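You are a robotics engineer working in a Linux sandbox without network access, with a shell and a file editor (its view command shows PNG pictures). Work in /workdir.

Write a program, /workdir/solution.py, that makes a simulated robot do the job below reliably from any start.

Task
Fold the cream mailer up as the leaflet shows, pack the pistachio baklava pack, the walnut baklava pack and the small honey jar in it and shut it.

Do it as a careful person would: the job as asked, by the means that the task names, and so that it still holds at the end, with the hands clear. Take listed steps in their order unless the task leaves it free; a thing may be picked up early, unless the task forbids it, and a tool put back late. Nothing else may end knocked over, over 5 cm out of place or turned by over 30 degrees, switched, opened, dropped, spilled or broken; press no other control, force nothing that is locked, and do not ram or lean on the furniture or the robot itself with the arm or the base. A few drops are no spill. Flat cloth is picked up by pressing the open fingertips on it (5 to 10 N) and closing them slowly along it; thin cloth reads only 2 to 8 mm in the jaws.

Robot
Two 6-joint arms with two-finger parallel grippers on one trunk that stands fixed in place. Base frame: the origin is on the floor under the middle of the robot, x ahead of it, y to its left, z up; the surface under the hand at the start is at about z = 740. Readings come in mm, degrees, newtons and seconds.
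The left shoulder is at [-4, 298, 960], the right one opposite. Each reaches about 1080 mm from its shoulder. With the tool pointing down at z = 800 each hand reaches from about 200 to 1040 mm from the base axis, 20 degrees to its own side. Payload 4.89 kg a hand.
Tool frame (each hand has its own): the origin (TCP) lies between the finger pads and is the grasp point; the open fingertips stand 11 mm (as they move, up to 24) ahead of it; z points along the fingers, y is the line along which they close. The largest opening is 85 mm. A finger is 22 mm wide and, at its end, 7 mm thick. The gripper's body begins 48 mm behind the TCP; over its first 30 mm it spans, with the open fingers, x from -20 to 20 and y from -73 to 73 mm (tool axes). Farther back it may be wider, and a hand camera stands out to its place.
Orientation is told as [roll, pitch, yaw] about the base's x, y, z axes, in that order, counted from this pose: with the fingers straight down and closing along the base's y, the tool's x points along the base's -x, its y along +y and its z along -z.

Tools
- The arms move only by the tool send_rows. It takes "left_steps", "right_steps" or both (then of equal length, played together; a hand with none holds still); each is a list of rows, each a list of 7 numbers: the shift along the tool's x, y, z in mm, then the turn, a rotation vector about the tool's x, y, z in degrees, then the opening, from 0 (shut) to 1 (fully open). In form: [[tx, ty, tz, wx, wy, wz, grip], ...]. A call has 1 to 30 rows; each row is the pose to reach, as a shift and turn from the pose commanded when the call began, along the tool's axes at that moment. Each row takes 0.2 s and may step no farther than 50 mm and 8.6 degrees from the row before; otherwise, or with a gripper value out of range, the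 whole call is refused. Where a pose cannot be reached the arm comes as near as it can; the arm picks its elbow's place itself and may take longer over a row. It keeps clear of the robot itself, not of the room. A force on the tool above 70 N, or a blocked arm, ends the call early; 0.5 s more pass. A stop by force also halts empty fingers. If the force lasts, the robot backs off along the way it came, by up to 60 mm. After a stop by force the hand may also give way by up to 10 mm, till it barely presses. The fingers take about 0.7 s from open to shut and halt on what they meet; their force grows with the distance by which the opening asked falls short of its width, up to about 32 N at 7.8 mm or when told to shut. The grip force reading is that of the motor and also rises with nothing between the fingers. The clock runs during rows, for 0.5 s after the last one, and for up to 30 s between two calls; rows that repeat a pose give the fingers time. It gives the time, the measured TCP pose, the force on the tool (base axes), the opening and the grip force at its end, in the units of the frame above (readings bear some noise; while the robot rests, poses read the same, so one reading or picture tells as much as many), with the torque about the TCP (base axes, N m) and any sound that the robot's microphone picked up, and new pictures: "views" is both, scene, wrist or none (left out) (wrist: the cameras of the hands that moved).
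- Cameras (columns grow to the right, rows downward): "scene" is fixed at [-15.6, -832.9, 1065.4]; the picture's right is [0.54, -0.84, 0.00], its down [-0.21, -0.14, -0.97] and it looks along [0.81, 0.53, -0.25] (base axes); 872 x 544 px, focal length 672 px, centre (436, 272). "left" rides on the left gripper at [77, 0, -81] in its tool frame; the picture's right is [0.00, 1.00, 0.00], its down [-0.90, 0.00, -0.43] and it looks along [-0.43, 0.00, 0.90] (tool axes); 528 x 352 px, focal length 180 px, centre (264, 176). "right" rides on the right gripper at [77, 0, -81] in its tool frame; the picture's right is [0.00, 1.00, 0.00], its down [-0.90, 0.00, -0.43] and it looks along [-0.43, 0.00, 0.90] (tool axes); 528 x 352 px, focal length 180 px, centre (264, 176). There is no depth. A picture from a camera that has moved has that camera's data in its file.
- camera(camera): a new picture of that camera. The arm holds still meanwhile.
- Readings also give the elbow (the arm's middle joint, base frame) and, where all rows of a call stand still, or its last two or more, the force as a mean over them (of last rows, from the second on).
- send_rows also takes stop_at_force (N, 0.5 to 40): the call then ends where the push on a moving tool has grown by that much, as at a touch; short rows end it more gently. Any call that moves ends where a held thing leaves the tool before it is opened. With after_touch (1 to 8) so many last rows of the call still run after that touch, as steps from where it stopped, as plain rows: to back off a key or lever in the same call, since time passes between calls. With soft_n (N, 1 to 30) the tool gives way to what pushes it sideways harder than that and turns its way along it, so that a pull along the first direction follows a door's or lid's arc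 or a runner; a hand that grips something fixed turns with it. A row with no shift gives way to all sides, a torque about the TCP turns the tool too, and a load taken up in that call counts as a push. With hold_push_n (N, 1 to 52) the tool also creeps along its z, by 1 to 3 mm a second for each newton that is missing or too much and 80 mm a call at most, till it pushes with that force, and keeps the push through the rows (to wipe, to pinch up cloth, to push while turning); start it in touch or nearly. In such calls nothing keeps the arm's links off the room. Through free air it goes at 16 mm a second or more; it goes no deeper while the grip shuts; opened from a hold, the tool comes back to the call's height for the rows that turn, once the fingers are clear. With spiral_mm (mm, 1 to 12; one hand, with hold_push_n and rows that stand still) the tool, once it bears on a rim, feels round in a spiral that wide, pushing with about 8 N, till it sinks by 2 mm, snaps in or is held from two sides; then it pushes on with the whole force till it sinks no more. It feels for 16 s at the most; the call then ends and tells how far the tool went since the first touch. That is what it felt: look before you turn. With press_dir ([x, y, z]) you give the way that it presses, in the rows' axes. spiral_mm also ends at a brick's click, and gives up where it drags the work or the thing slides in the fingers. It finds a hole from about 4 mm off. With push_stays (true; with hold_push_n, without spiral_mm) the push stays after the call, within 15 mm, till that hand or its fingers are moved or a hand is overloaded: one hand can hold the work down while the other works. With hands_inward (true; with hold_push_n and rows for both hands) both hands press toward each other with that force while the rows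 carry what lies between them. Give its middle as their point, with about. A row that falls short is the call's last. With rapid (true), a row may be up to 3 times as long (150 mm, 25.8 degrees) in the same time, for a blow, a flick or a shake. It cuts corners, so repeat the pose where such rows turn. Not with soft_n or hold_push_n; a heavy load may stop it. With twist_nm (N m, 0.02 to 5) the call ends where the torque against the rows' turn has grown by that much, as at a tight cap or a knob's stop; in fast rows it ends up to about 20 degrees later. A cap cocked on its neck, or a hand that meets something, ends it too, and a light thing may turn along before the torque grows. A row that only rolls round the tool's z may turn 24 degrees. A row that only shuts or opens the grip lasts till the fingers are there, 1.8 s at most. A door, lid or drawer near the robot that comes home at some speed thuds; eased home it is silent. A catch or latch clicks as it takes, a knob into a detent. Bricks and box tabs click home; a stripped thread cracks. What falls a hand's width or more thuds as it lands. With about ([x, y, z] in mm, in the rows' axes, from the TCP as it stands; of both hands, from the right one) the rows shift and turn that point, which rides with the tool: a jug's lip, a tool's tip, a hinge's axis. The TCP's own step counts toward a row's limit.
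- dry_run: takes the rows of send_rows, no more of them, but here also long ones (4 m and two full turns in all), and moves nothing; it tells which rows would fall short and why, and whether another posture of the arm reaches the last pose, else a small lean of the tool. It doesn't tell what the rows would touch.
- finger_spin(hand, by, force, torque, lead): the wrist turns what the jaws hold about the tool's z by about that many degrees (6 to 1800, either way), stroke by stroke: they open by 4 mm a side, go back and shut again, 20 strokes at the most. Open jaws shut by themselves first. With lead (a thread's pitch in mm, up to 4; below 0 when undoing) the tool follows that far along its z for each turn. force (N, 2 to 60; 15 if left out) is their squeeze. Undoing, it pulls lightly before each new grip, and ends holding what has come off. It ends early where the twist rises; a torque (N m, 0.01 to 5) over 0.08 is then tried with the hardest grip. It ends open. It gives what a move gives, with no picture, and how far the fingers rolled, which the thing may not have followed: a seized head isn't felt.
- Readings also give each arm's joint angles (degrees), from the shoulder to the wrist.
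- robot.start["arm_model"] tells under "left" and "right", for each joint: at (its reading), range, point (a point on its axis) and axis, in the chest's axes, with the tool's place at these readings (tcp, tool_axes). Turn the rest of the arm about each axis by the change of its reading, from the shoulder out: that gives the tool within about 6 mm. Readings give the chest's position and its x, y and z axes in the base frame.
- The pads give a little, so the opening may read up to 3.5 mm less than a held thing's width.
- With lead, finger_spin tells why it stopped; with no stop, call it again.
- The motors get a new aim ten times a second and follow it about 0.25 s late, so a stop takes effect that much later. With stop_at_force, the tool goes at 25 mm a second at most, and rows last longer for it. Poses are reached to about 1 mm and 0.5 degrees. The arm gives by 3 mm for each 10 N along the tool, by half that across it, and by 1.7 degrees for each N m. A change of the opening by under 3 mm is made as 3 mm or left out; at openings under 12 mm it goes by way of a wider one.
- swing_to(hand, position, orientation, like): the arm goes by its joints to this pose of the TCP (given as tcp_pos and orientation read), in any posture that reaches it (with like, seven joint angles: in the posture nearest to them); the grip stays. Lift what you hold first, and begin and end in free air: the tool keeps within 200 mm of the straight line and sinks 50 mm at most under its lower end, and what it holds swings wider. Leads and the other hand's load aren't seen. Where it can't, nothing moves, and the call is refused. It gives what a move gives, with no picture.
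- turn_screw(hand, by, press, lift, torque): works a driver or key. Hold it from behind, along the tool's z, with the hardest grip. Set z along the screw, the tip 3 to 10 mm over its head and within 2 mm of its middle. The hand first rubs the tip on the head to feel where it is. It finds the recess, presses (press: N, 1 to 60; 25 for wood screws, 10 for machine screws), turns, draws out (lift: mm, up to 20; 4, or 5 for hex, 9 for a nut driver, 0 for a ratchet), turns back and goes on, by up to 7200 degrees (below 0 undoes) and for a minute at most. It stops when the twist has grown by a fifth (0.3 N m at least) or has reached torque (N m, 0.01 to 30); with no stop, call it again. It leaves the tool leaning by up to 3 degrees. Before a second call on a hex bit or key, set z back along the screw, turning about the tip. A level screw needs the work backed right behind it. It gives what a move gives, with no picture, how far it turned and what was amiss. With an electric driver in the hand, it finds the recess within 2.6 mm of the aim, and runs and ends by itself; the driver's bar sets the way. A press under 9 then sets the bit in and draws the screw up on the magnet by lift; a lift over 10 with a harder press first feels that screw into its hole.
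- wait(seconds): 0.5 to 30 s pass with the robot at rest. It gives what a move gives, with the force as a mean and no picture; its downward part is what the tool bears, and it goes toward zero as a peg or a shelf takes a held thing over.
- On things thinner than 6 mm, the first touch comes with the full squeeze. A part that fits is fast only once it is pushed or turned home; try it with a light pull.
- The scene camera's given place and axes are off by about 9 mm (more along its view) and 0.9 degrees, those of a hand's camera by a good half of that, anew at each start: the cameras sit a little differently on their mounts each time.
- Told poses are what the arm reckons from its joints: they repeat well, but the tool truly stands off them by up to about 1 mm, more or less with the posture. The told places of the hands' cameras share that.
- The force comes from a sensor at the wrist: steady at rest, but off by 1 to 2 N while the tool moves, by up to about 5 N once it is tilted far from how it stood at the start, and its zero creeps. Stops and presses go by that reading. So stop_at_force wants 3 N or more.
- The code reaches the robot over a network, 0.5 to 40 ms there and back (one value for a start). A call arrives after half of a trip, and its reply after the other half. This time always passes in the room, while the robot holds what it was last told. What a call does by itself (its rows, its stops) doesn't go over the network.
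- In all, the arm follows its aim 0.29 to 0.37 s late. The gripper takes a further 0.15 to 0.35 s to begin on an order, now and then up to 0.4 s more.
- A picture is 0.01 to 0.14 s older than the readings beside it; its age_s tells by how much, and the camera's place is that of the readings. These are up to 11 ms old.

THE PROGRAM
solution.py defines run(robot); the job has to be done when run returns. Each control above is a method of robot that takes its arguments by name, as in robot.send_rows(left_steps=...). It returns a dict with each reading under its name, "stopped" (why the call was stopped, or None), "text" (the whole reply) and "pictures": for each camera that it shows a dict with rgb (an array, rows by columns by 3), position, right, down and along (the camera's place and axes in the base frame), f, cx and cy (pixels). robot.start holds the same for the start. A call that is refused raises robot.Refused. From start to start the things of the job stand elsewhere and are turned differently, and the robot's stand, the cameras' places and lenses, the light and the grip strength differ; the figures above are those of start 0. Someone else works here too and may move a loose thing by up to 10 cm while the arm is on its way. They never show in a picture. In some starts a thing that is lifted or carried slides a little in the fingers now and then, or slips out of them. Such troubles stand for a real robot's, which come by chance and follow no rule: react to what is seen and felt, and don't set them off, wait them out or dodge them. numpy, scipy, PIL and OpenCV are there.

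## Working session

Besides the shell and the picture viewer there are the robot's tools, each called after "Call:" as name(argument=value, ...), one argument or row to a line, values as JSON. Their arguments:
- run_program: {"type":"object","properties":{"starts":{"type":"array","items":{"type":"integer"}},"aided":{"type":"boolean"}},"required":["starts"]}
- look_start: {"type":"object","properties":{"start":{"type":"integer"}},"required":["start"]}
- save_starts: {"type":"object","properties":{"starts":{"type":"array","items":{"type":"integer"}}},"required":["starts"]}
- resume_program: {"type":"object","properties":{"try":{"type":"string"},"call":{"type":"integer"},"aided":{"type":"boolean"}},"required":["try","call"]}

Start 0 reads:
t: 0.0
left_tcp_pos: [560.3, 7.1, 1036.3]
left_orientation: [0.0, 0.1, 0.0]
left_ft_force: [0.0, 0.0, 0.0]
left_moment: [0.0, 0.0, 0.0]
left_finger_gap: 85.0
left_finger_force: 0.0
left_joint angles: [27.6, 20.8, 0.0, 80.8, 101.5, 90.0, 27.6]
left_elbow: [189.9, 344.0, 1357.1]
right_tcp_pos: [417.0, -505.4, 1033.3]
right_orientation: [0.0, 0.0, 0.1]
right_ft_force: [0.0, 0.0, 0.0]
right_moment: [0.0, 0.0, 0.0]
right_finger_gap: 85.0
right_finger_force: 0.0
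right_joint angles: [-34.9, -19.4, 0.0, 122.0, 102.7, 90.0, -35.0]
right_elbow: [-52.1, -333.0, 1361.2]
chest position: [0.1, -0.1, 960.0]
chest axes: [[1.0, 0.0004, 0.0], [-0.0004, 1.0, 0.0], [0.0, 0.0, 1.0]]
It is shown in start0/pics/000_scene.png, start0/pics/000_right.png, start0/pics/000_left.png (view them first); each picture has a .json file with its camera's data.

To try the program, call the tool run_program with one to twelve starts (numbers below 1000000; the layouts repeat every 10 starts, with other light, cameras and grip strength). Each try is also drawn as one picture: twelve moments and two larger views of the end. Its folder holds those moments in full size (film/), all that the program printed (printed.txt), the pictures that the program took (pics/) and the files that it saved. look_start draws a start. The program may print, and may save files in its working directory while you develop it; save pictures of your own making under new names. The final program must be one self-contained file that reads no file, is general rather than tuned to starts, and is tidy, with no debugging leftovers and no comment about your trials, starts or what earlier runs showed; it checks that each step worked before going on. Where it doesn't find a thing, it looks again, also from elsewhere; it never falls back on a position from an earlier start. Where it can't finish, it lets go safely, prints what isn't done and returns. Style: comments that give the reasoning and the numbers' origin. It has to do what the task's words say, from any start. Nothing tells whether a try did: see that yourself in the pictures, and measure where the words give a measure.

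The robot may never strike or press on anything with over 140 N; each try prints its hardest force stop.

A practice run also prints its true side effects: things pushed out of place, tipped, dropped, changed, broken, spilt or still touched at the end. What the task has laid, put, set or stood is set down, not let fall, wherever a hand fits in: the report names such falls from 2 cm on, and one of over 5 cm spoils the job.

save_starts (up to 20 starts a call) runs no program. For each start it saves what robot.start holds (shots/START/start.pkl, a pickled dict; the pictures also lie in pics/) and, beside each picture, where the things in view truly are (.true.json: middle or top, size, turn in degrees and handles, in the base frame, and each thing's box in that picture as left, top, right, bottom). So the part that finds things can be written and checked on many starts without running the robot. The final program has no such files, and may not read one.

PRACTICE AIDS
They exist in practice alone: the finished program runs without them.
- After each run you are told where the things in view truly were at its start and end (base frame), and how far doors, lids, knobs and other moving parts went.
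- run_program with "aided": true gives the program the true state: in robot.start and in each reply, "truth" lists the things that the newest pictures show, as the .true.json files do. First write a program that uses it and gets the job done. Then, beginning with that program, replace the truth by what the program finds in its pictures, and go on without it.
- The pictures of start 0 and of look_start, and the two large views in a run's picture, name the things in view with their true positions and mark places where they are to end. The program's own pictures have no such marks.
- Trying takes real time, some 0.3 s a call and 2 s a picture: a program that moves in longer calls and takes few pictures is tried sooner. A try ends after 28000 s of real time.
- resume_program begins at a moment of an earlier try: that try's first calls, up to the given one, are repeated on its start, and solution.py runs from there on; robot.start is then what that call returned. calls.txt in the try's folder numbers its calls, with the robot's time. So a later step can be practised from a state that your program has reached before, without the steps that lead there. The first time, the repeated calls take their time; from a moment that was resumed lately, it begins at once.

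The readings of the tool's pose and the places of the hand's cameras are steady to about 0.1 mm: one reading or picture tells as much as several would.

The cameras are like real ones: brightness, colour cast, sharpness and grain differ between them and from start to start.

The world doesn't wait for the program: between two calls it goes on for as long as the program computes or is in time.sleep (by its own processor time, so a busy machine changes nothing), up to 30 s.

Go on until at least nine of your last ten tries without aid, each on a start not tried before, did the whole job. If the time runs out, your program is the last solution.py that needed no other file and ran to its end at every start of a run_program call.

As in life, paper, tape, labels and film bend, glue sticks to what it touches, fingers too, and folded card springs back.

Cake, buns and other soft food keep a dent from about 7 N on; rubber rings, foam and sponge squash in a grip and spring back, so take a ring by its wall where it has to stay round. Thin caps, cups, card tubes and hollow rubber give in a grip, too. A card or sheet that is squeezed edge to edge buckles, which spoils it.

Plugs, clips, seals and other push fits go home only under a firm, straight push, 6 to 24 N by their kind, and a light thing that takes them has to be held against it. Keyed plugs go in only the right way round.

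```bash
cd /workdir; ls -laR . | head -50; cat start0/pics/*.json; nproc; free -g; python3 -c "import cv2, scipy, numpy, sys; print(cv2.__version__, scipy.__version__, numpy.__version__, sys.version)"
```

```text
.:
total 16
drwxr-xr-x  4 agent agent 4096 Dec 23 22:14 .
drwxr-xr-x 22 root  root  4096 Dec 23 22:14 ..
drwxr-xr-x  2 agent agent 4096 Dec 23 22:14 pics
drwxr-xr-x  3 agent agent 4096 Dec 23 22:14 start0

./pics:
total 8
drwxr-xr-x 2 agent agent 4096 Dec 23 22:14 .
drwxr-xr-x 4 agent agent 4096 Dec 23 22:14 ..

./start0:
total 12
drwxr-xr-x 3 agent agent 4096 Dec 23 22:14 .
drwxr-xr-x 4 agent agent 4096 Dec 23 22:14 ..
drwxr-xr-x 2 agent agent 4096 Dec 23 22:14 pics

./start0/pics:
total 1252
drwxr-xr-x 2 agent agent   4096 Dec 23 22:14 .
drwxr-xr-x 3 agent agent   4096 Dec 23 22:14 ..
-rw-r--r-- 1 agent agent    193 Jan  1  1970 000_left.json
-rw-r--r-- 1 agent agent 266070 Jan  1  1970 000_left.png
-rw-r--r-- 1 agent agent    193 Jan  1  1970 000_right.json
-rw-r--r-- 1 agent agent 283812 Jan  1  1970 000_right.png
-rw-r--r-- 1 agent agent    196 Jan  1  1970 000_scene.json
-rw-r--r-- 1 agent agent 707097 Jan  1  1970 000_scene.png
{"position": [485.3, 6.4, 1118.5], "right": [0.0009, 1.0, -0.0001], "down": [0.9034, -0.0008, 0.4289], "along": [0.4289, -0.0004, -0.9034], "f": 180.0, "cx": 264.0, "cy": 176.0, "age_s": 0.106}{"position": [339.4, -504.7, 1115.6], "right": [0.0004, 1.0, -0.0], "down": [0.9026, -0.0003, 0.4306], "along": [0.4306, -0.0001, -0.9026], "f": 180.0, "cx": 264.0, "cy": 176.0, "age_s": 0.096}{"position": [-15.6, -832.9, 1065.4], "right": [0.544, -0.8391, 0.0], "down": [-0.2127, -0.1379, -0.9673], "along": [0.8117, 0.5262, -0.2535], "f": 671.6, "cx": 436.0, "cy": 272.0, "age_s": 0.095}2
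               total        used        free      shared  buff/cache   available
Mem:               3           0           3           0           0           3
Swap:              0           0           0
4.12.0 1.16.1 2.3.5 3.13.15 (main, Aug  5 2026, 12:25:43) [GCC 15.3.0]
```

View /workdir/start0/pics/000_scene.png

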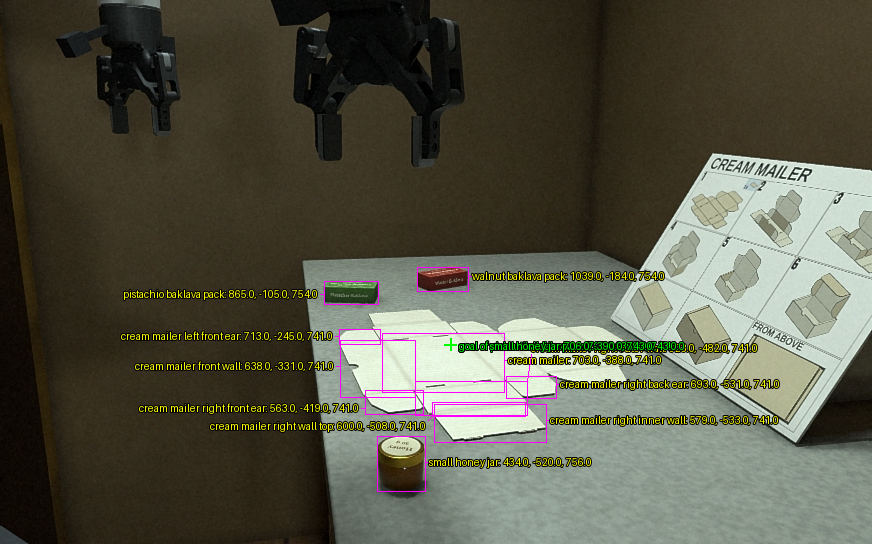

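View /workdir/start0/pics/000_right.png

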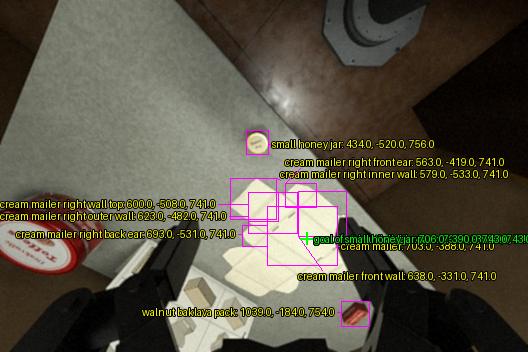

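View /workdir/start0/pics/000_left.png

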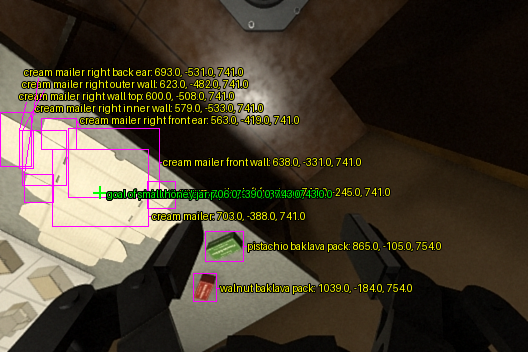

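Call:
save_starts(
  starts=[0,1,2,3,4,5,6,7,8,9,10,11,12,13,14,15,16,17,18,19],
)

```text
shots/0: start.pkl, pics/000_scene.true.json, pics/000_right.true.json, pics/000_left.true.json
shots/1: start.pkl, pics/000_scene.true.json, pics/000_right.true.json, pics/000_left.true.json
shots/2: start.pkl, pics/000_scene.true.json, pics/000_right.true.json, pics/000_left.true.json
shots/3: start.pkl, pics/000_scene.true.json, pics/000_right.true.json, pics/000_left.true.json
shots/4: start.pkl, pics/000_scene.true.json, pics/000_right.true.json, pics/000_left.true.json
shots/5: start.pkl, pics/000_scene.true.json, pics/000_right.true.json, pics/000_left.true.json
shots/6: start.pkl, pics/000_scene.true.json, pics/000_right.true.json, pics/000_left.true.json
shots/7: start.pkl, pics/000_scene.true.json, pics/000_right.true.json, pics/000_left.true.json
shots/8: start.pkl, pics/000_scene.true.json, pics/000_right.true.json, pics/000_left.true.json
shots/9: start.pkl, pics/000_scene.true.json, pics/000_right.true.json, pics/000_left.true.json
shots/10: start.pkl, pics/000_scene.true.json, pics/000_right.true.json, pics/000_left.true.json
shots/11: start.pkl, pics/000_scene.true.json, pics/000_right.true.json, pics/000_left.true.json
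shots/12: start.pkl, pics/000_scene.true.json, pics/000_right.true.json, pics/000_left.true.json
shots/13: start.pkl, pics/000_scene.true.json, pics/000_right.true.json, pics/000_left.true.json
shots/14: start.pkl, pics/000_scene.true.json, pics/000_right.true.json, pics/000_left.true.json
shots/15: start.pkl, pics/000_scene.true.json, pics/000_right.true.json, pics/000_left.true.json
shots/16: start.pkl, pics/000_scene.true.json, pics/000_right.true.json, pics/000_left.true.json
shots/17: start.pkl, pics/000_scene.true.json, pics/000_right.true.json, pics/000_left.true.json
shots/18: start.pkl, pics/000_scene.true.json, pics/000_right.true.json, pics/000_left.true.json
shots/19: start.pkl, pics/000_scene.true.json, pics/000_right.true.json, pics/000_left.true.json
```

```bash
cd /workdir; ls -R shots/0; cat shots/0/pics/000_scene.true.json; echo; cat shots/0/pics/000_left.true.json; echo;  python3 -c "
import pickle
s=pickle.load(open('shots/0/start.pkl','rb'))
for k,v in s.items():
    if k=='pictures':
        for c,p in v.items(): print(c,{a:(b if a!='rgb' else b.shape) for a,b in p.items()})
    else: print(k,repr(v))
"
```

```text
shots/0:
pics
start.pkl

shots/0/pics:
000_left.json
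000_left.png
000_left.true.json
000_right.json
000_right.png
000_right.true.json
000_scene.json
000_scene.png
000_scene.true.json
{"time_s": 0.0, "things": [{"name": "cream mailer", "centre": [703.0, -388.0, 741.0], "size": [186.0, 113.0, 3.0], "yaw": -131.0, "tilt": 0, "foot_top_z": [740.0, 743.0], "box": [382, 333, 504, 392]}, {"name": "pistachio baklava pack", "centre": [865.0, -105.0, 754.0], "size": [88.0, 44.0, 28.0], "yaw": -60.0, "tilt": 0, "foot_top_z": [740.0, 768.0], "box": [324, 281, 378, 304]}, {"name": "cream mailer inside", "top": [706.0, -390.0, 743.0], "size": [142.0, 86.0], "yaw": -131.0}, {"name": "walnut baklava pack", "centre": [1039.0, -184.0, 754.0], "size": [88.0, 44.0, 28.0], "yaw": -22.0, "tilt": 0, "foot_top_z": [740.0, 768.0], "box": [417, 267, 468, 291]}, {"name": "small honey jar", "centre": [434.0, -520.0, 756.0], "size": [42.0, 42.0, 33.0], "yaw": 113.0, "tilt": 0, "foot_top_z": [740.0, 773.0], "box": [377, 436, 425, 491]}, {"name": "cream mailer right inner wall", "centre": [579.0, -533.0, 741.0], "handles": [[564.0, -550.0, 741.0]], "moves": "turns", "axis": [-0.76, 0.65, 0.0], "pivot": [598.0, -510.0, 741.0], "now": 0.0, "shut_open": [90.0, 0.0], "box": [434, 404, 546, 442]}, {"name": "cream mailer right front ear", "centre": [563.0, -419.0, 741.0], "handles": [[554.0, -437.0, 741.0]], "moves": "turns", "axis": [-0.76, 0.65, 0.0], "pivot": [578.0, -399.0, 741.0], "now": -0.0, "shut_open": [90.0, 0.0], "box": [365, 390, 423, 414]}, {"name": "cream mailer right wall top", "centre": [600.0, -508.0, 741.0], "moves": "turns", "axis": [-0.76, 0.65, 0.0], "pivot": [603.0, -505.0, 741.0], "now": 0.0, "shut_open": [90.0, 0.0], "box": [432, 402, 525, 416]}, {"name": "cream mailer right outer wall", "centre": [623.0, -482.0, 741.0], "moves": "turns",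 "axis": [-0.76, 0.65, 0.0], "pivot": [643.0, -459.0, 741.0], "now": -0.0, "shut_open": [90.0, 0.0], "box": [415, 381, 527, 415]}, {"name": "cream mailer right back ear", "centre": [693.0, -531.0, 741.0], "handles": [[678.0, -543.0, 741.0]], "moves": "turns", "axis": [-0.76, 0.65, 0.0], "pivot": [711.0, -513.0, 741.0], "now": 0.0, "shut_open": [90.0, 0.0], "box": [506, 376, 556, 398]}, {"name": "cream mailer front wall", "centre": [638.0, -331.0, 741.0], "moves": "turns", "axis": [0.65, 0.76, 0.0], "pivot": [661.0, -351.0, 741.0], "now": 0.0, "shut_open": [90.0, 0.0], "box": [340, 340, 415, 397]}, {"name": "cream mailer left front ear", "centre": [713.0, -245.0, 741.0], "handles": [[729.0, -233.0, 741.0]], "moves": "turns", "axis": [0.76, -0.65, 0.0], "pivot": [695.0, -262.0, 741.0], "now": -0.0, "shut_open": [90.0, 0.0], "box": [339, 329, 380, 344]}]}
{"time_s": 0.0, "things": [{"name": "cream mailer", "centre": [703.0, -388.0, 741.0], "size": [186.0, 113.0, 3.0], "yaw": -131.0, "tilt": 0, "foot_top_z": [740.0, 743.0], "box": [52, 149, 148, 226]}, {"name": "pistachio baklava pack", "centre": [865.0, -105.0, 754.0], "size": [88.0, 44.0, 28.0], "yaw": -60.0, "tilt": 0, "foot_top_z": [740.0, 768.0], "box": [205, 231, 243, 261]}, {"name": "cream mailer inside", "top": [706.0, -390.0, 743.0], "size": [142.0, 86.0], "yaw": -131.0}, {"name": "walnut baklava pack", "centre": [1039.0, -184.0, 754.0], "size": [88.0, 44.0, 28.0], "yaw": -22.0, "tilt": 0, "foot_top_z": [740.0, 768.0], "box": [193, 273, 216, 301]}, {"name": "small honey jar", "centre": [434.0, -520.0, 756.0], "size": [42.0, 42.0, 33.0], "yaw": 113.0, "tilt": 0, "foot_top_z": [740.0, 773.0]}, {"name": "cream mailer right inner wall", "centre": [579.0, -533.0, 741.0], "handles": [[564.0, -550.0, 741.0]], "moves": "turns",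 "axis": [-0.76, 0.65, 0.0], "pivot": [598.0, -510.0, 741.0], "now": 0.0, "shut_open": [90.0, 0.0], "box": [0, 112, 31, 166]}, {"name": "cream mailer right front ear", "centre": [563.0, -419.0, 741.0], "handles": [[554.0, -437.0, 741.0]], "moves": "turns", "axis": [-0.76, 0.65, 0.0], "pivot": [578.0, -399.0, 741.0], "now": -0.0, "shut_open": [90.0, 0.0], "box": [41, 118, 76, 149]}, {"name": "cream mailer right wall top", "centre": [600.0, -508.0, 741.0], "moves": "turns", "axis": [-0.76, 0.65, 0.0], "pivot": [603.0, -505.0, 741.0], "now": 0.0, "shut_open": [90.0, 0.0], "box": [19, 130, 33, 168]}, {"name": "cream mailer right outer wall", "centre": [623.0, -482.0, 741.0], "moves": "turns", "axis": [-0.76, 0.65, 0.0], "pivot": [643.0, -459.0, 741.0], "now": -0.0, "shut_open": [90.0, 0.0], "box": [22, 130, 66, 185]}, {"name": "cream mailer right back ear", "centre": [693.0, -531.0, 741.0], "handles": [[678.0, -543.0, 741.0]], "moves": "turns", "axis": [-0.76, 0.65, 0.0], "pivot": [711.0, -513.0, 741.0], "now": 0.0, "shut_open": [90.0, 0.0], "box": [24, 174, 53, 202]}, {"name": "cream mailer front wall", "centre": [638.0, -331.0, 741.0], "moves": "turns", "axis": [0.65, 0.76, 0.0], "pivot": [661.0, -351.0, 741.0], "now": 0.0, "shut_open": [90.0, 0.0], "box": [68, 128, 159, 197]}, {"name": "cream mailer left front ear", "centre": [713.0, -245.0, 741.0], "handles": [[729.0, -233.0, 741.0]], "moves": "turns", "axis": [0.76, -0.65, 0.0], "pivot": [695.0, -262.0, 741.0], "now": -0.0, "shut_open": [90.0, 0.0], "box": [147, 181, 175, 208]}]}
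stopped None
text 't: 0.0\nleft_tcp_pos: [560.3, 7.1, 1036.3]\nleft_orientation: [0.0, 0.1, 0.0]\nleft_ft_force: [0.0, 0.0, 0.0]\nleft_moment: [0.0, 0.0, 0.0]\nleft_finger_gap: 85.0\nleft_finger_force: 0.0\nleft_joint angles: [27.6, 20.8, 0.0, 80.8, 101.5, 90.0, 27.6]\nleft_elbow: [189.9, 344.0, 1357.1]\nright_tcp_pos: [417.0, -505.4, 1033.3]\nright_orientation: [0.0, 0.0, 0.1]\nright_ft_force: [0.0, 0.0, 0.0]\nright_moment: [0.0, 0.0, 0.0]\nright_finger_gap: 85.0\nright_finger_force: 0.0\nright_joint angles: [-34.9, -19.4, 0.0, 122.0, 102.7, 90.0, -35.0]\nright_elbow: [-52.1, -333.0, 1361.2]\nchest position: [0.1, -0.1, 960.0]\nchest axes: [[1.0, 0.0004, 0.0], [-0.0004, 1.0, 0.0], [0.0, 0.0, 1.0]]'
t 0.0
left_tcp_pos [560.3, 7.1, 1036.3]
left_orientation [0.0, 0.1, 0.0]
left_ft_force [0.0, 0.0, 0.0]
left_moment [0.0, 0.0, 0.0]
left_finger_gap 85.0
left_finger_force 0.0
left_joint angles [27.6, 20.8, 0.0, 80.8, 101.5, 90.0, 27.6]
left_elbow [189.9, 344.0, 1357.1]
right_tcp_pos [417.0, -505.4, 1033.3]
right_orientation [0.0, 0.0, 0.1]
right_ft_force [0.0, 0.0, 0.0]
right_moment [0.0, 0.0, 0.0]
right_finger_gap 85.0
right_finger_force 0.0
right_joint angles [-34.9, -19.4, 0.0, 122.0, 102.7, 90.0, -35.0]
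right_elbow [-52.1, -333.0, 1361.2]
chest position [0.1, -0.1, 960.0]
chest axes [[1.0, 0.0004, 0.0], [-0.0004, 1.0, 0.0], [0.0, 0.0, 1.0]]
scene {'position': array([ -15.6, -832.9, 1065.4]), 'right': array([ 0.544 , -0.8391,  0.    ]), 'down': array([-0.2127, -0.1379, -0.9673]), 'along': array([ 0.8117,  0.5262, -0.2535]), 'f': 671.6, 'cx': 436.0, 'cy': 272.0, 'age_s': 0.095, 'rgb': (544, 872, 3)}
right {'position': array([ 339.4, -504.7, 1115.6]), 'right': array([ 4.e-04,  1.e+00, -0.e+00]), 'down': array([ 9.026e-01, -3.000e-04,  4.306e-01]), 'along': array([ 4.306e-01, -1.000e-04, -9.026e-01]), 'f': 180.0, 'cx': 264.0, 'cy': 176.0, 'age_s': 0.096, 'rgb': (352, 528, 3)}
left {'position': array([ 485.3,    6.4, 1118.5]), 'right': array([ 9.e-04,  1.e+00, -1.e-04]), 'down': array([ 9.034e-01, -8.000e-04,  4.289e-01]), 'along': array([ 4.289e-01, -4.000e-04, -9.034e-01]), 'f': 180.0, 'cx': 264.0, 'cy': 176.0, 'age_s': 0.106, 'rgb': (352, 528, 3)}
arm_model {'left': {'at': [27.62, 20.82, 0.0, 80.77, 101.54, 89.96, 27.64], 'range': [[-170.0, 170.0], [-95.0, 112.0], [0.0, 0.0], [2.0, 164.0], [-66.0, 273.0], [-170.0, 170.0], [-175.0, 175.0]], 'point': [[60.0, 420.0, 0.0], [-4.0, 297.7, 0.0], [-4.0, 297.7, 0.0], [190.6, 343.8, 397.2], [530.9, 165.7, 318.4], [472.0, 53.2, 318.4], [560.5, 6.8, 218.3]], 'axis': [[0.0, 0.0, -1.0], [0.4636, 0.8861, 0.0], [0.0, 0.0, 0.0], [0.4636, 0.8861, 0.0], [-0.4636, -0.8861, 0.0], [0.8861, -0.4636, -0.0011], [0.0013, 0.0002, 1.0]], 'slides': [False, False, False, False, False, False, False], 'tcp': [560.3, 6.8, 76.3], 'tool_axes': [[-1.0, -0.0003, 0.0013], [-0.0003, 1.0, -0.0002], [-0.0013, -0.0002, -1.0]]}, 'right': {'at': [-34.93, -19.41, 0.0, 122.02, 102.66, 89.98, -34.96], 'range': [[-170.0, 170.0], [-95.0, 112.0], [0.0, 0.0], [2.0, 164.0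], [-66.0, 273.0], [-170.0, 170.0], [-175.0, 175.0]], 'point': [[60.0, -420.0, 0.0], [139.0, -306.9, 0.0], [139.0, -306.9, 0.0], [-51.8, -333.4, 400.8], [261.8, -552.4, 315.3], [334.6, -448.3, 315.3], [416.6, -505.6, 215.3]], 'axis': [[0.0, 0.0, 1.0], [0.5726, 0.8198, 0.0], [0.0, 0.0, 0.0], [0.5726, 0.8198, 0.0], [-0.5726, -0.8198, 0.0], [-0.8198, 0.5726, -0.0008], [0.0008, -0.0002, -1.0]], 'slides': [False, False, False, False, False, False, False], 'tcp': [416.7, -505.6, 73.3], 'tool_axes': [[-1.0, -0.0006, -0.0008], [-0.0006, 1.0, -0.0002], [0.0008, -0.0002, -1.0]]}}
```

```bash
cd /workdir; mkdir -p view; python3 -c "
from PIL import Image
for g in range(3):
    im=Image.new('RGB',(872*2,544*2))
    for i in range(4):
        s=g*4+i
        im.paste(Image.open(f'shots/{s}/pics/000_scene.png'),((i%2)*872,(i//2)*544))
    im.save(f'view/scenes{g}.png')
"
```

```text
(no output)
```

View /workdir/view/scenes0.png

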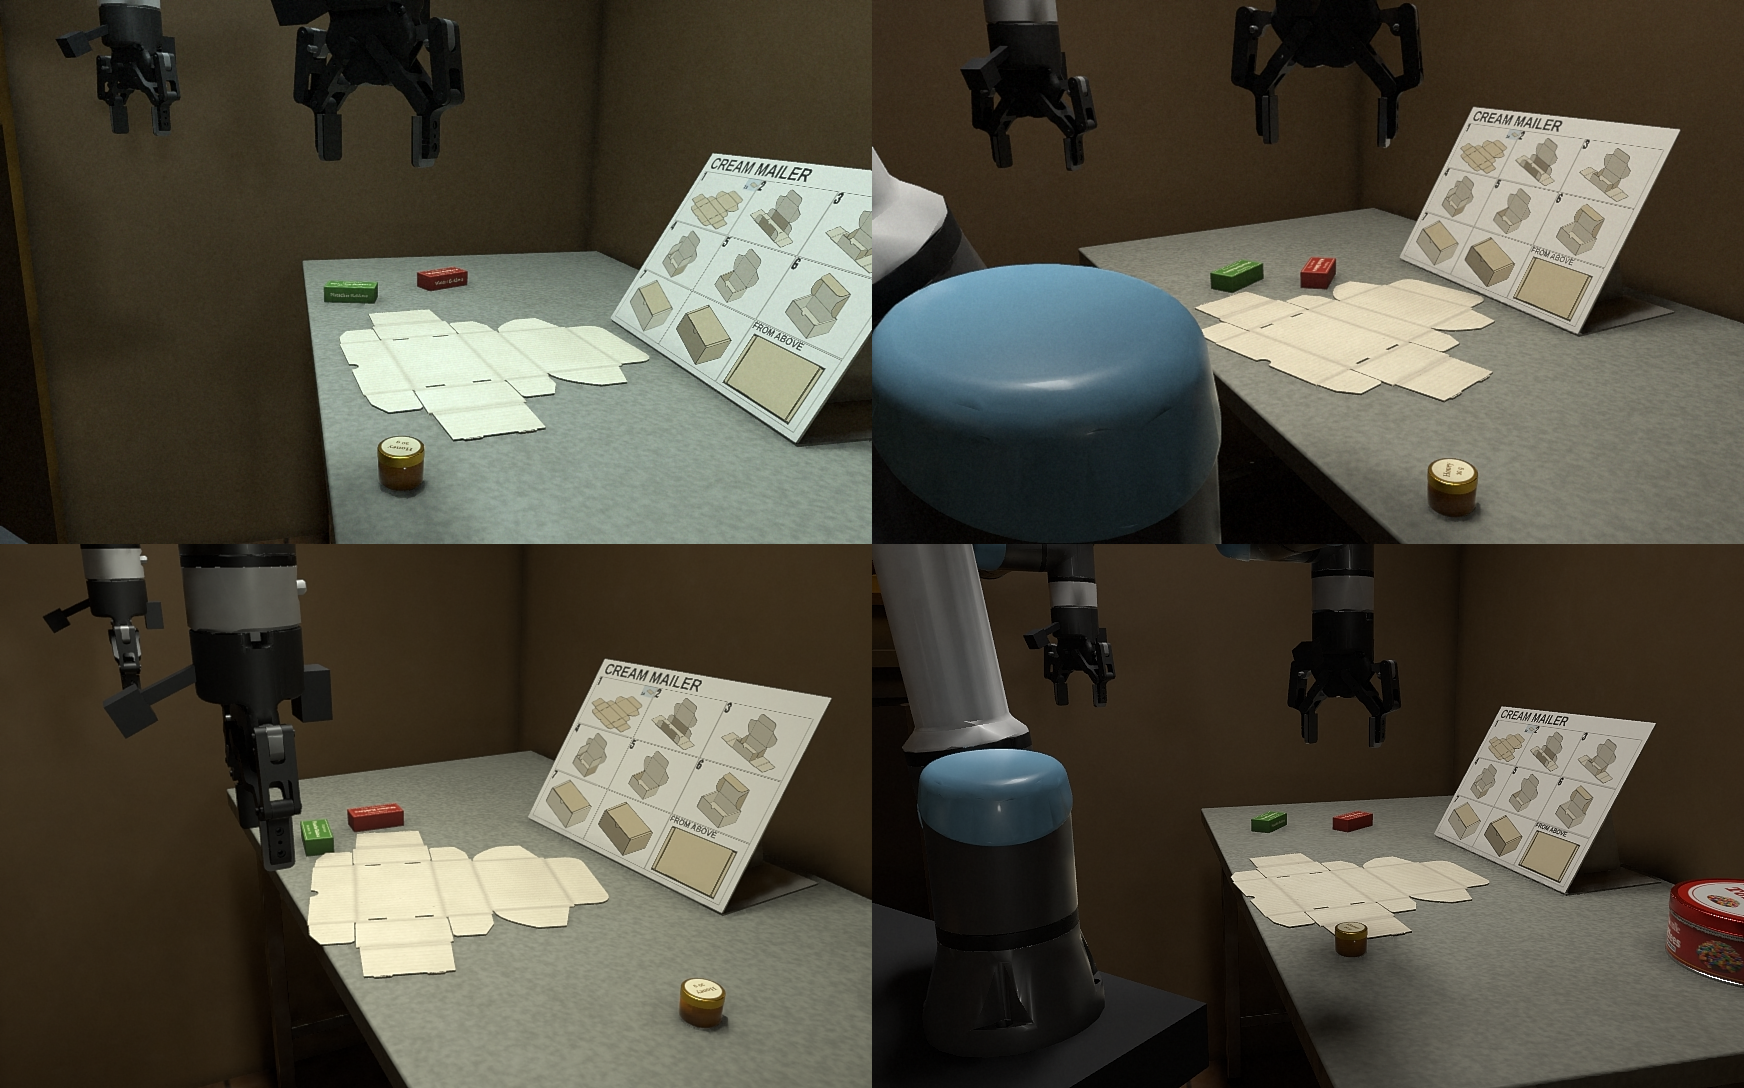

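View /workdir/view/scenes1.png

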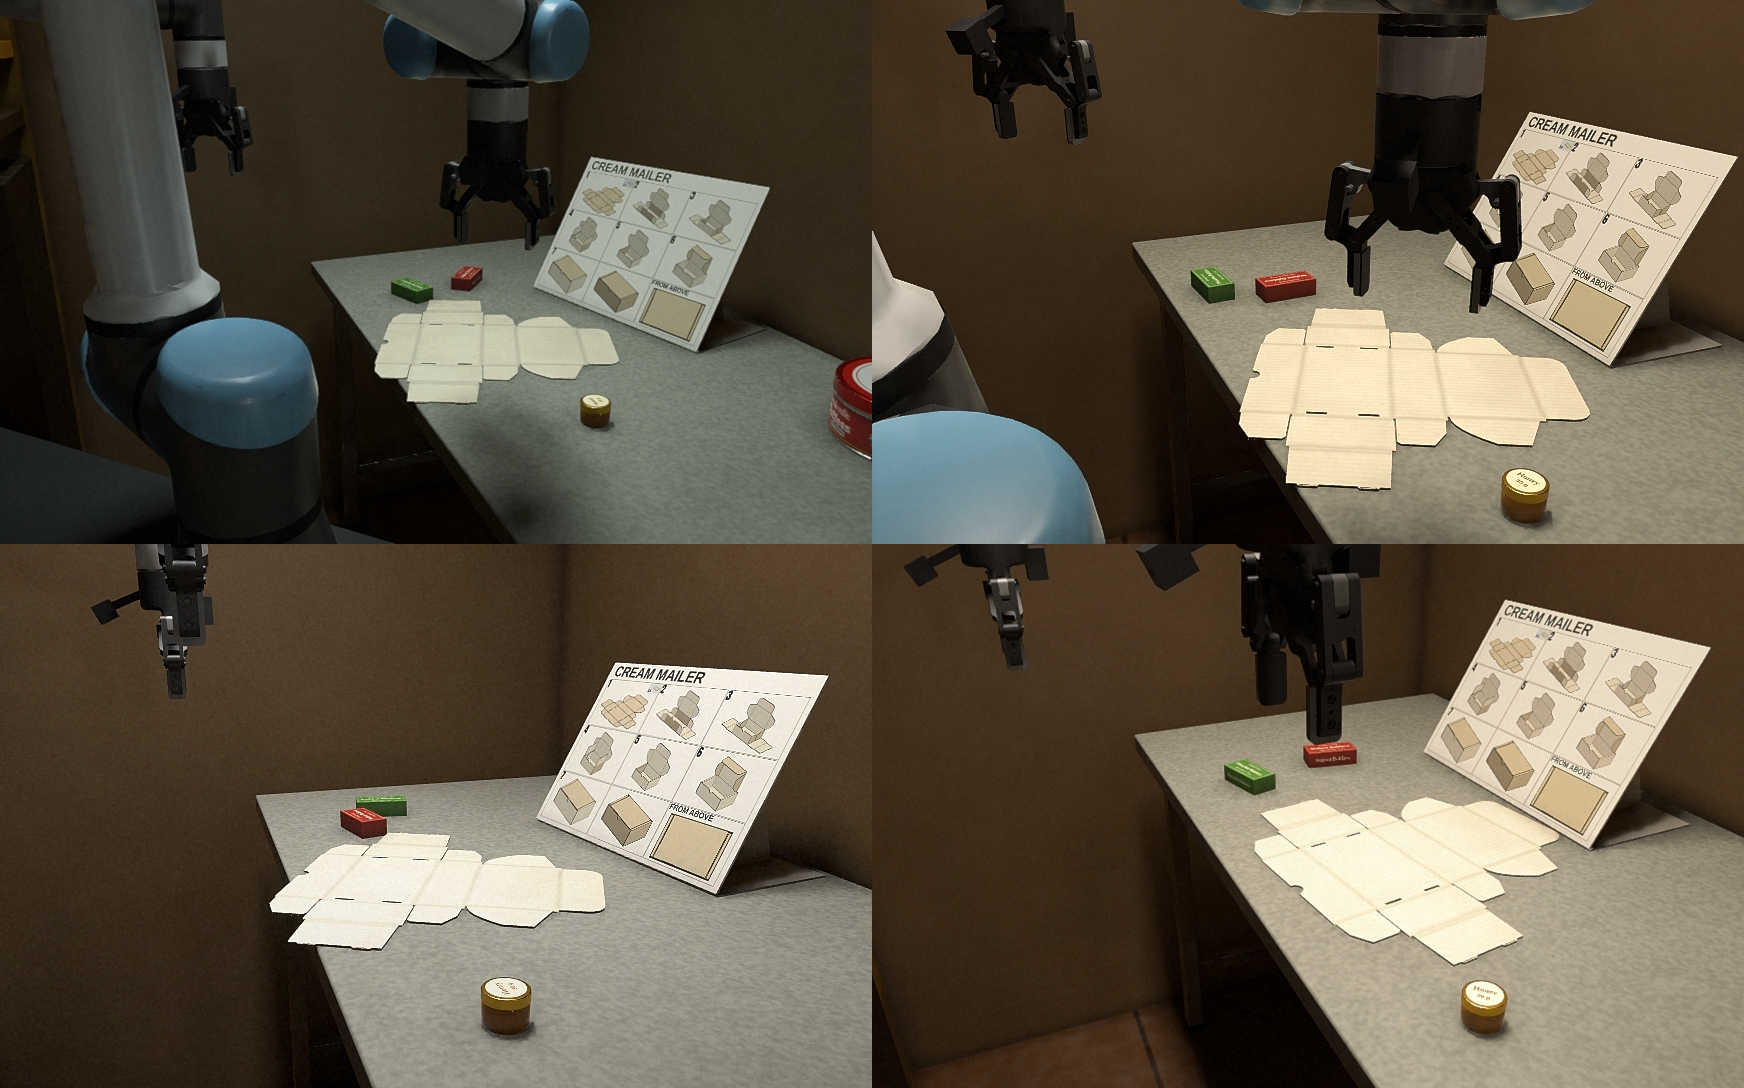

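View /workdir/view/scenes2.png

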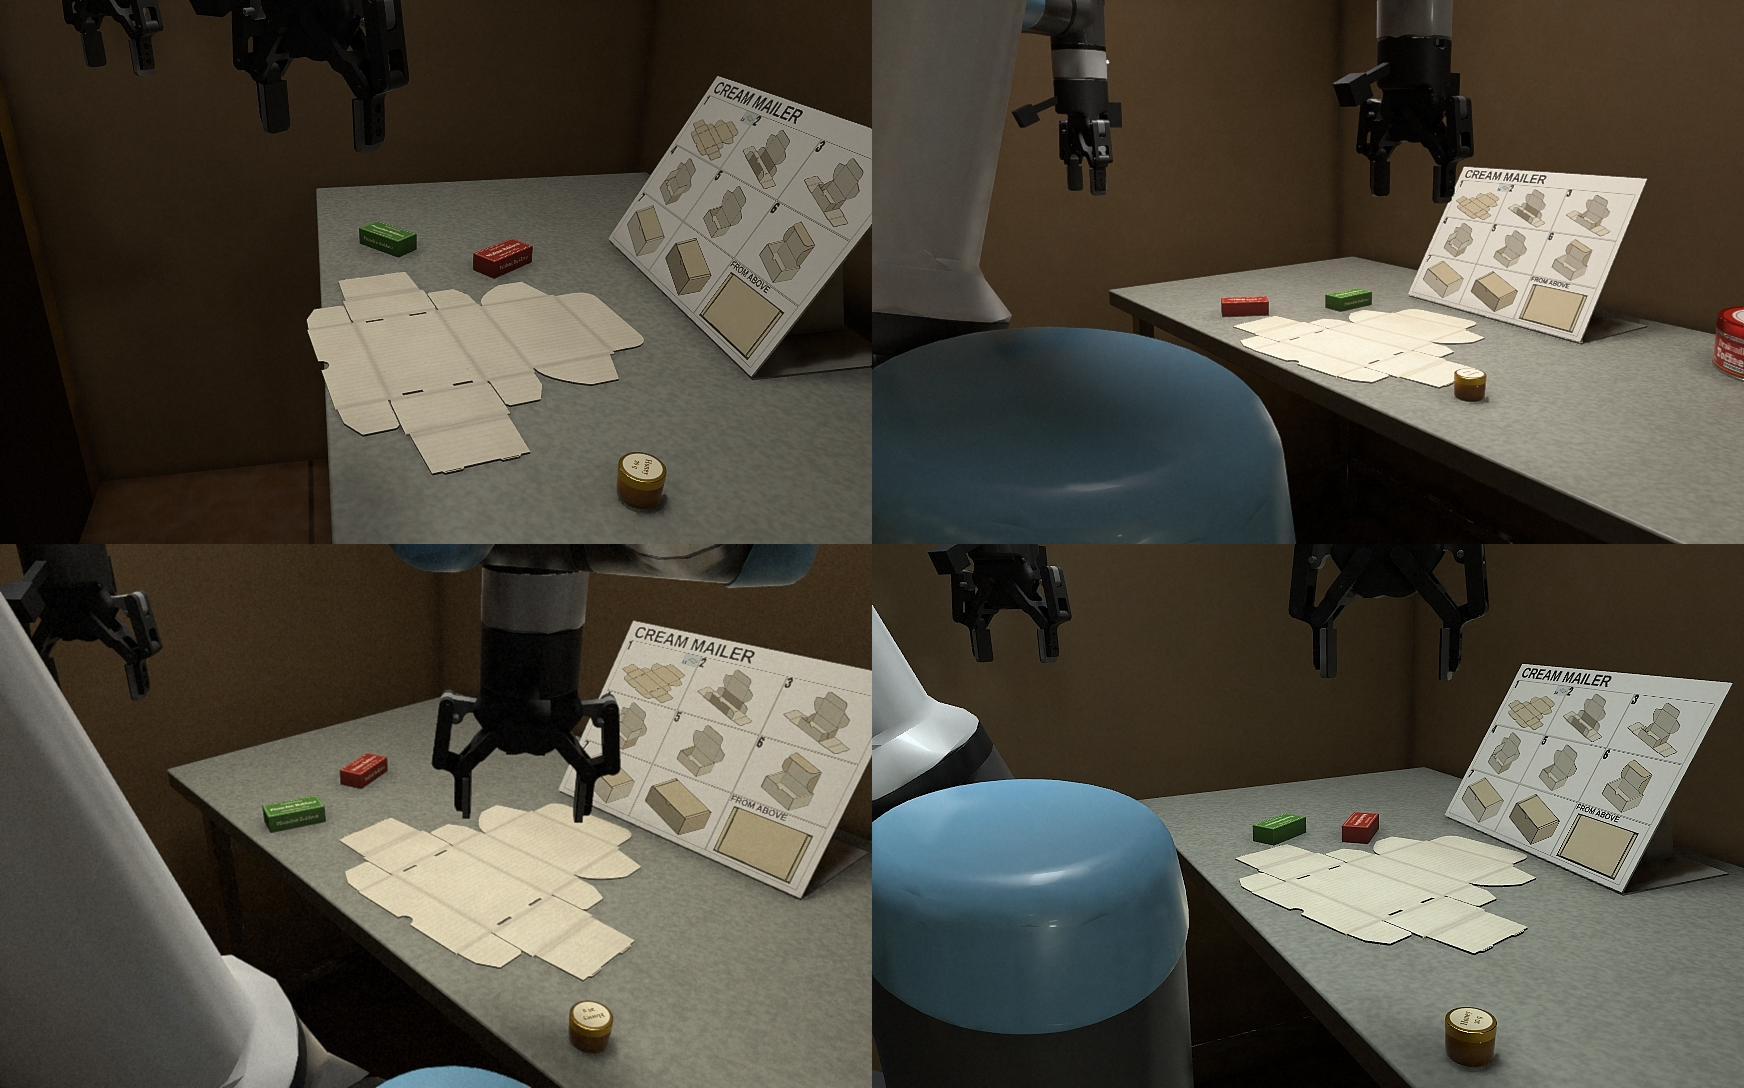

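```bash
cd /workdir; python3 -c "
import json,pickle,glob
for s in range(20):
    th={}
    for f in glob.glob(f'shots/{s}/pics/*.true.json'):
        for t in json.load(open(f))['things']: th[t['name']]=t
    st=pickle.load(open(f'shots/{s}/start.pkl','rb'))
    print(s, st['left_tcp_pos'],st['right_tcp_pos'],st['chest position'], st['scene']['position'] if 'scene' in st else '', st['scene']['f'])
    for n,t in th.items():
        if 'size' in t and 'inside' not in n: print('    ',n,t.get('centre',t.get('top')),t['size'],t['yaw'],t.get('foot_top_z'))
"
```

```text
Traceback (most recent call last):
  File "<string>", line 8, in <module>
    print(s, st['left_tcp_pos'],st['right_tcp_pos'],st['chest position'], st['scene']['position'] if 'scene' in st else '', st['scene']['f'])
                                                                                                                            ~~^^^^^^^^^
KeyError: 'scene'
```

```bash
cd /workdir; python3 -c "
import json,pickle,glob
for s in range(20):
    th={}
    for f in glob.glob(f'shots/{s}/pics/*.true.json'):
        for t in json.load(open(f))['things']: th[t['name']]=t
    st=pickle.load(open(f'shots/{s}/start.pkl','rb'))
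    p=st['pictures']['scene']
    print(s, st['left_tcp_pos'],st['left_orientation'][2],st['right_tcp_pos'],st['right_orientation'][2],st['chest position'], p['position'], p['f'], st['pictures']['left']['f'],st['pictures']['right']['f'])
    print('     ',' | '.join(f\"{n.split()[0]} {t.get('centre',t.get('top'))} {t['yaw']}\"+(str(t['size']) if n=='cream mailer' else '') for n,t in th.items() if 'size' in t and 'inside' not in n).replace('.0',''))
"
python3 -c "
from PIL import Image
im=Image.open('shots/6/pics/000_scene.png').crop((520,100,850,370)).resize((1650,1350),Image.LANCZOS); im.save('view/leaf.png')"
```

```text
0 [560.3, 7.1, 1036.3] 0.0 [417.0, -505.4, 1033.3] 0.1 [0.1, -0.1, 960.0] [ -15.6 -832.9 1065.4] 671.6 180.0 180.0
      cream [703, -388, 741] -131[186, 113, 3] | pistachio [865, -105, 754] -60 | walnut [1039, -184, 754] -22 | small [434, -520, 756] 113
1 [602.9, -47.3, 990.6] 0.0 [423.6, -435.3, 1052.0] 0.1 [-0.2, 0.2, 960.0] [-166.1 -572.8 1109.7] 747.3 180.0 180.0
      cream [747, -359, 741] -119[186, 113, 3] | pistachio [940, -162, 754] 164 | walnut [988, -287, 754] -177 | small [407, -549, 756] 0
2 [502.7, 608.5, 998.2] 0.0 [560.5, -11.5, 984.0] 0.0 [-0.1, -0.0, 960.1] [ 465.  -529.3 1179.7] 747.3 180.0 180.0
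      cream [796, 337, 741] -107[186, 113, 3] | pistachio [742, 548, 754] -100 | walnut [858, 596, 754] 177 | small [963, -67, 756] 180
3 [559.2, 35.3, 1039.8] 0.0 [490.3, -513.2, 1012.8] 0.0 [0.1, -0.1, 960.0] [-328.6 -963.2 1115.2] 747.3 180.0 180.0
      cream [660, -375, 741] -128[186, 113, 3] | pistachio [987, -53, 754] 8 | walnut [1085, -209, 754] 170 | small [465, -541, 756] -106
4 [559.7, 28.3, 1061.8] 0.0 [522.8, -460.4, 1004.4] 0.0 [-0.1, -0.1, 960.2] [-355.7 -784.  1255.6] 747.3 180.0 180.0
      cream [747, -294, 741] -159[186, 113, 3] | pistachio [946, -121, 754] 64 | walnut [1064, -195, 754] 4 | small [574, -590, 756] 45
5 [558.3, -53.7, 1053.2] 0.0 [454.8, -495.2, 973.4] 0.1 [0.2, -0.1, 959.8] [ -83.  -619.1 1181.8] 747.3 180.0 180.0
      cream [705, -354, 741] -163[186, 113, 3] | pistachio [904, -58, 754] 48 | walnut [941, -171, 754] 137 | small [526, -590, 756] -117
6 [537.7, 502.0, 985.1] 0.0 [558.8, 40.4, 1060.7] 0.0 [-0.1, -0.1, 960.0] [ 560.2 -585.1 1067. ] 747.3 180.0 180.0
      cream [781, 328, 741] -118[186, 113, 3] | pistachio [862, 684, 754] 170 | walnut [806, 579, 754] 102 | small [786, -65, 756] 94
7 [400.8, 470.4, 1017.6] 0.0 [558.6, -44.5, 1071.4] 0.0 [-0.0, 0.0, 959.9] [ 383.4 -471.2 1217.5] 731.6 180.0 180.0
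      cream [787, 249, 741] -83[186, 113, 3] | pistachio [735, 582, 754] -75 | walnut [901, 619, 754] -10 | small [741, -57, 756] -45
8 [560.6, -16.6, 1076.3] 0.1 [468.2, -412.9, 1078.2] 0.1 [0.0, -0.1, 959.9] [  96.2 -788.2 1204.3] 732.7 180.0 180.0
      cream [699, -322, 741] -126[186, 113, 3] | pistachio [934, -87, 754] -95 | walnut [978, -278, 754] -11 | small [618, -639, 756] -164
9 [402.6, 465.5, 1005.4] -0.2 [558.9, -44.6, 1028.3] 0.0 [0.1, -0.0, 959.7] [ -11.4 -615.  1107. ] 747.3 180.0 180.0
      cream [746, 281, 741] -82[186, 113, 3] | pistachio [931, 489, 754] 4 | walnut [735, 563, 754] 151 | small [735, 10, 756] -177
10 [560.6, -9.7, 1049.3] 0.0 [426.1, -441.5, 1000.3] 0.1 [0.0, -0.1, 960.0] [-114.6 -421.9 1262.2] 728.4 180.0 180.0
      cream [703, -388, 741] -131[186, 113, 3] | pistachio [865, -105, 754] -60 | walnut [1039, -184, 754] -22 | small [434, -520, 756] 113
11 [560.5, 8.2, 1058.8] 0.1 [408.4, -471.9, 1060.9] -0.1 [0.2, 0.1, 960.0] [-154.1 -619.3 1089. ] 747.3 180.0 180.0
      cream [747, -359, 741] -119[186, 113, 3] | pistachio [940, -162, 754] 164 | walnut [988, -287, 754] -177 | small [407, -549, 756] 0
12 [457.4, 432.9, 1042.9] 0.0 [559.8, -31.1, 1070.4] 0.0 [-0.1, -0.0, 959.9] [ 247.6 -356.4 1095.7] 700.1 180.0 180.0
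      cream [796, 337, 741] -107[186, 113, 3] | pistachio [742, 548, 754] -100 | walnut [858, 596, 754] 177 | small [963, -67, 756] 180
13 [560.7, -2.9, 1033.2] 0.0 [392.2, -484.9, 981.8] 0.1 [-0.2, -0.1, 959.9] [ -54.  -741.5 1104.2] 747.3 180.0 180.0
      cream [660, -375, 741] -128[186, 113, 3] | pistachio [987, -53, 754] 8 | walnut [1085, -209, 754] 170 | small [465, -541, 756] -106
14 [560.0, -12.9, 1011.9] 0.0 [618.9, -513.0, 1020.1] 0.0 [-0.0, -0.1, 960.0] [  23.4 -794.8 1077.8] 747.3 180.0 180.0
      cream [747, -294, 741] -159[186, 113, 3] | pistachio [946, -121, 754] 64 | walnut [1064, -195, 754] 4 | small [574, -590, 756] 45
15 [560.1, -15.8, 1040.7] 0.0 [462.9, -438.9, 1034.1] 0.1 [-0.0, -0.2, 959.9] [ -51.4 -674.4 1198.7] 747.3 180.0 180.0
      cream [705, -354, 741] -163[186, 113, 3] | pistachio [904, -58, 754] 48 | walnut [941, -171, 754] 137 | small [526, -590, 756] -117
16 [407.5, 501.6, 1052.8] 0.0 [472.5, 36.4, 999.7] 0.0 [-0.1, -0.0, 960.0] [ 424.  -512.3 1113.7] 747.3 180.0 180.0
      cream [781, 328, 741] -118[186, 113, 3] | pistachio [862, 684, 754] 170 | walnut [806, 579, 754] 102 | small [786, -65, 756] 94
17 [449.0, 438.2, 1039.8] 0.0 [560.0, 16.1, 1011.6] 0.1 [-0.1, 0.1, 960.1] [ 336.8 -446.2 1185.2] 747.3 180.0 180.0
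      cream [787, 249, 741] -83[186, 113, 3] | pistachio [735, 582, 754] -75 | walnut [901, 619, 754] -10 | small [741, -57, 756] -45
18 [560.2, -21.3, 1078.6] 0.1 [426.5, -525.1, 983.1] 0.1 [-0.0, 0.0, 959.9] [ -16.7 -709.3 1095.1] 747.3 180.0 180.0
      cream [699, -322, 741] -126[186, 113, 3] | pistachio [934, -87, 754] -95 | walnut [978, -278, 754] -11 | small [618, -639, 756] -164
19 [555.5, 583.8, 978.6] 0.0 [560.3, -23.6, 1033.2] -0.1 [-0.1, -0.0, 960.1] [ 630.  -534.5 1054.5] 747.3 180.0 180.0
      cream [746, 281, 741] -82[186, 113, 3] | pistachio [931, 489, 754] 4 | walnut [735, 563, 754] 151 | small [735, 10, 756] -177
```

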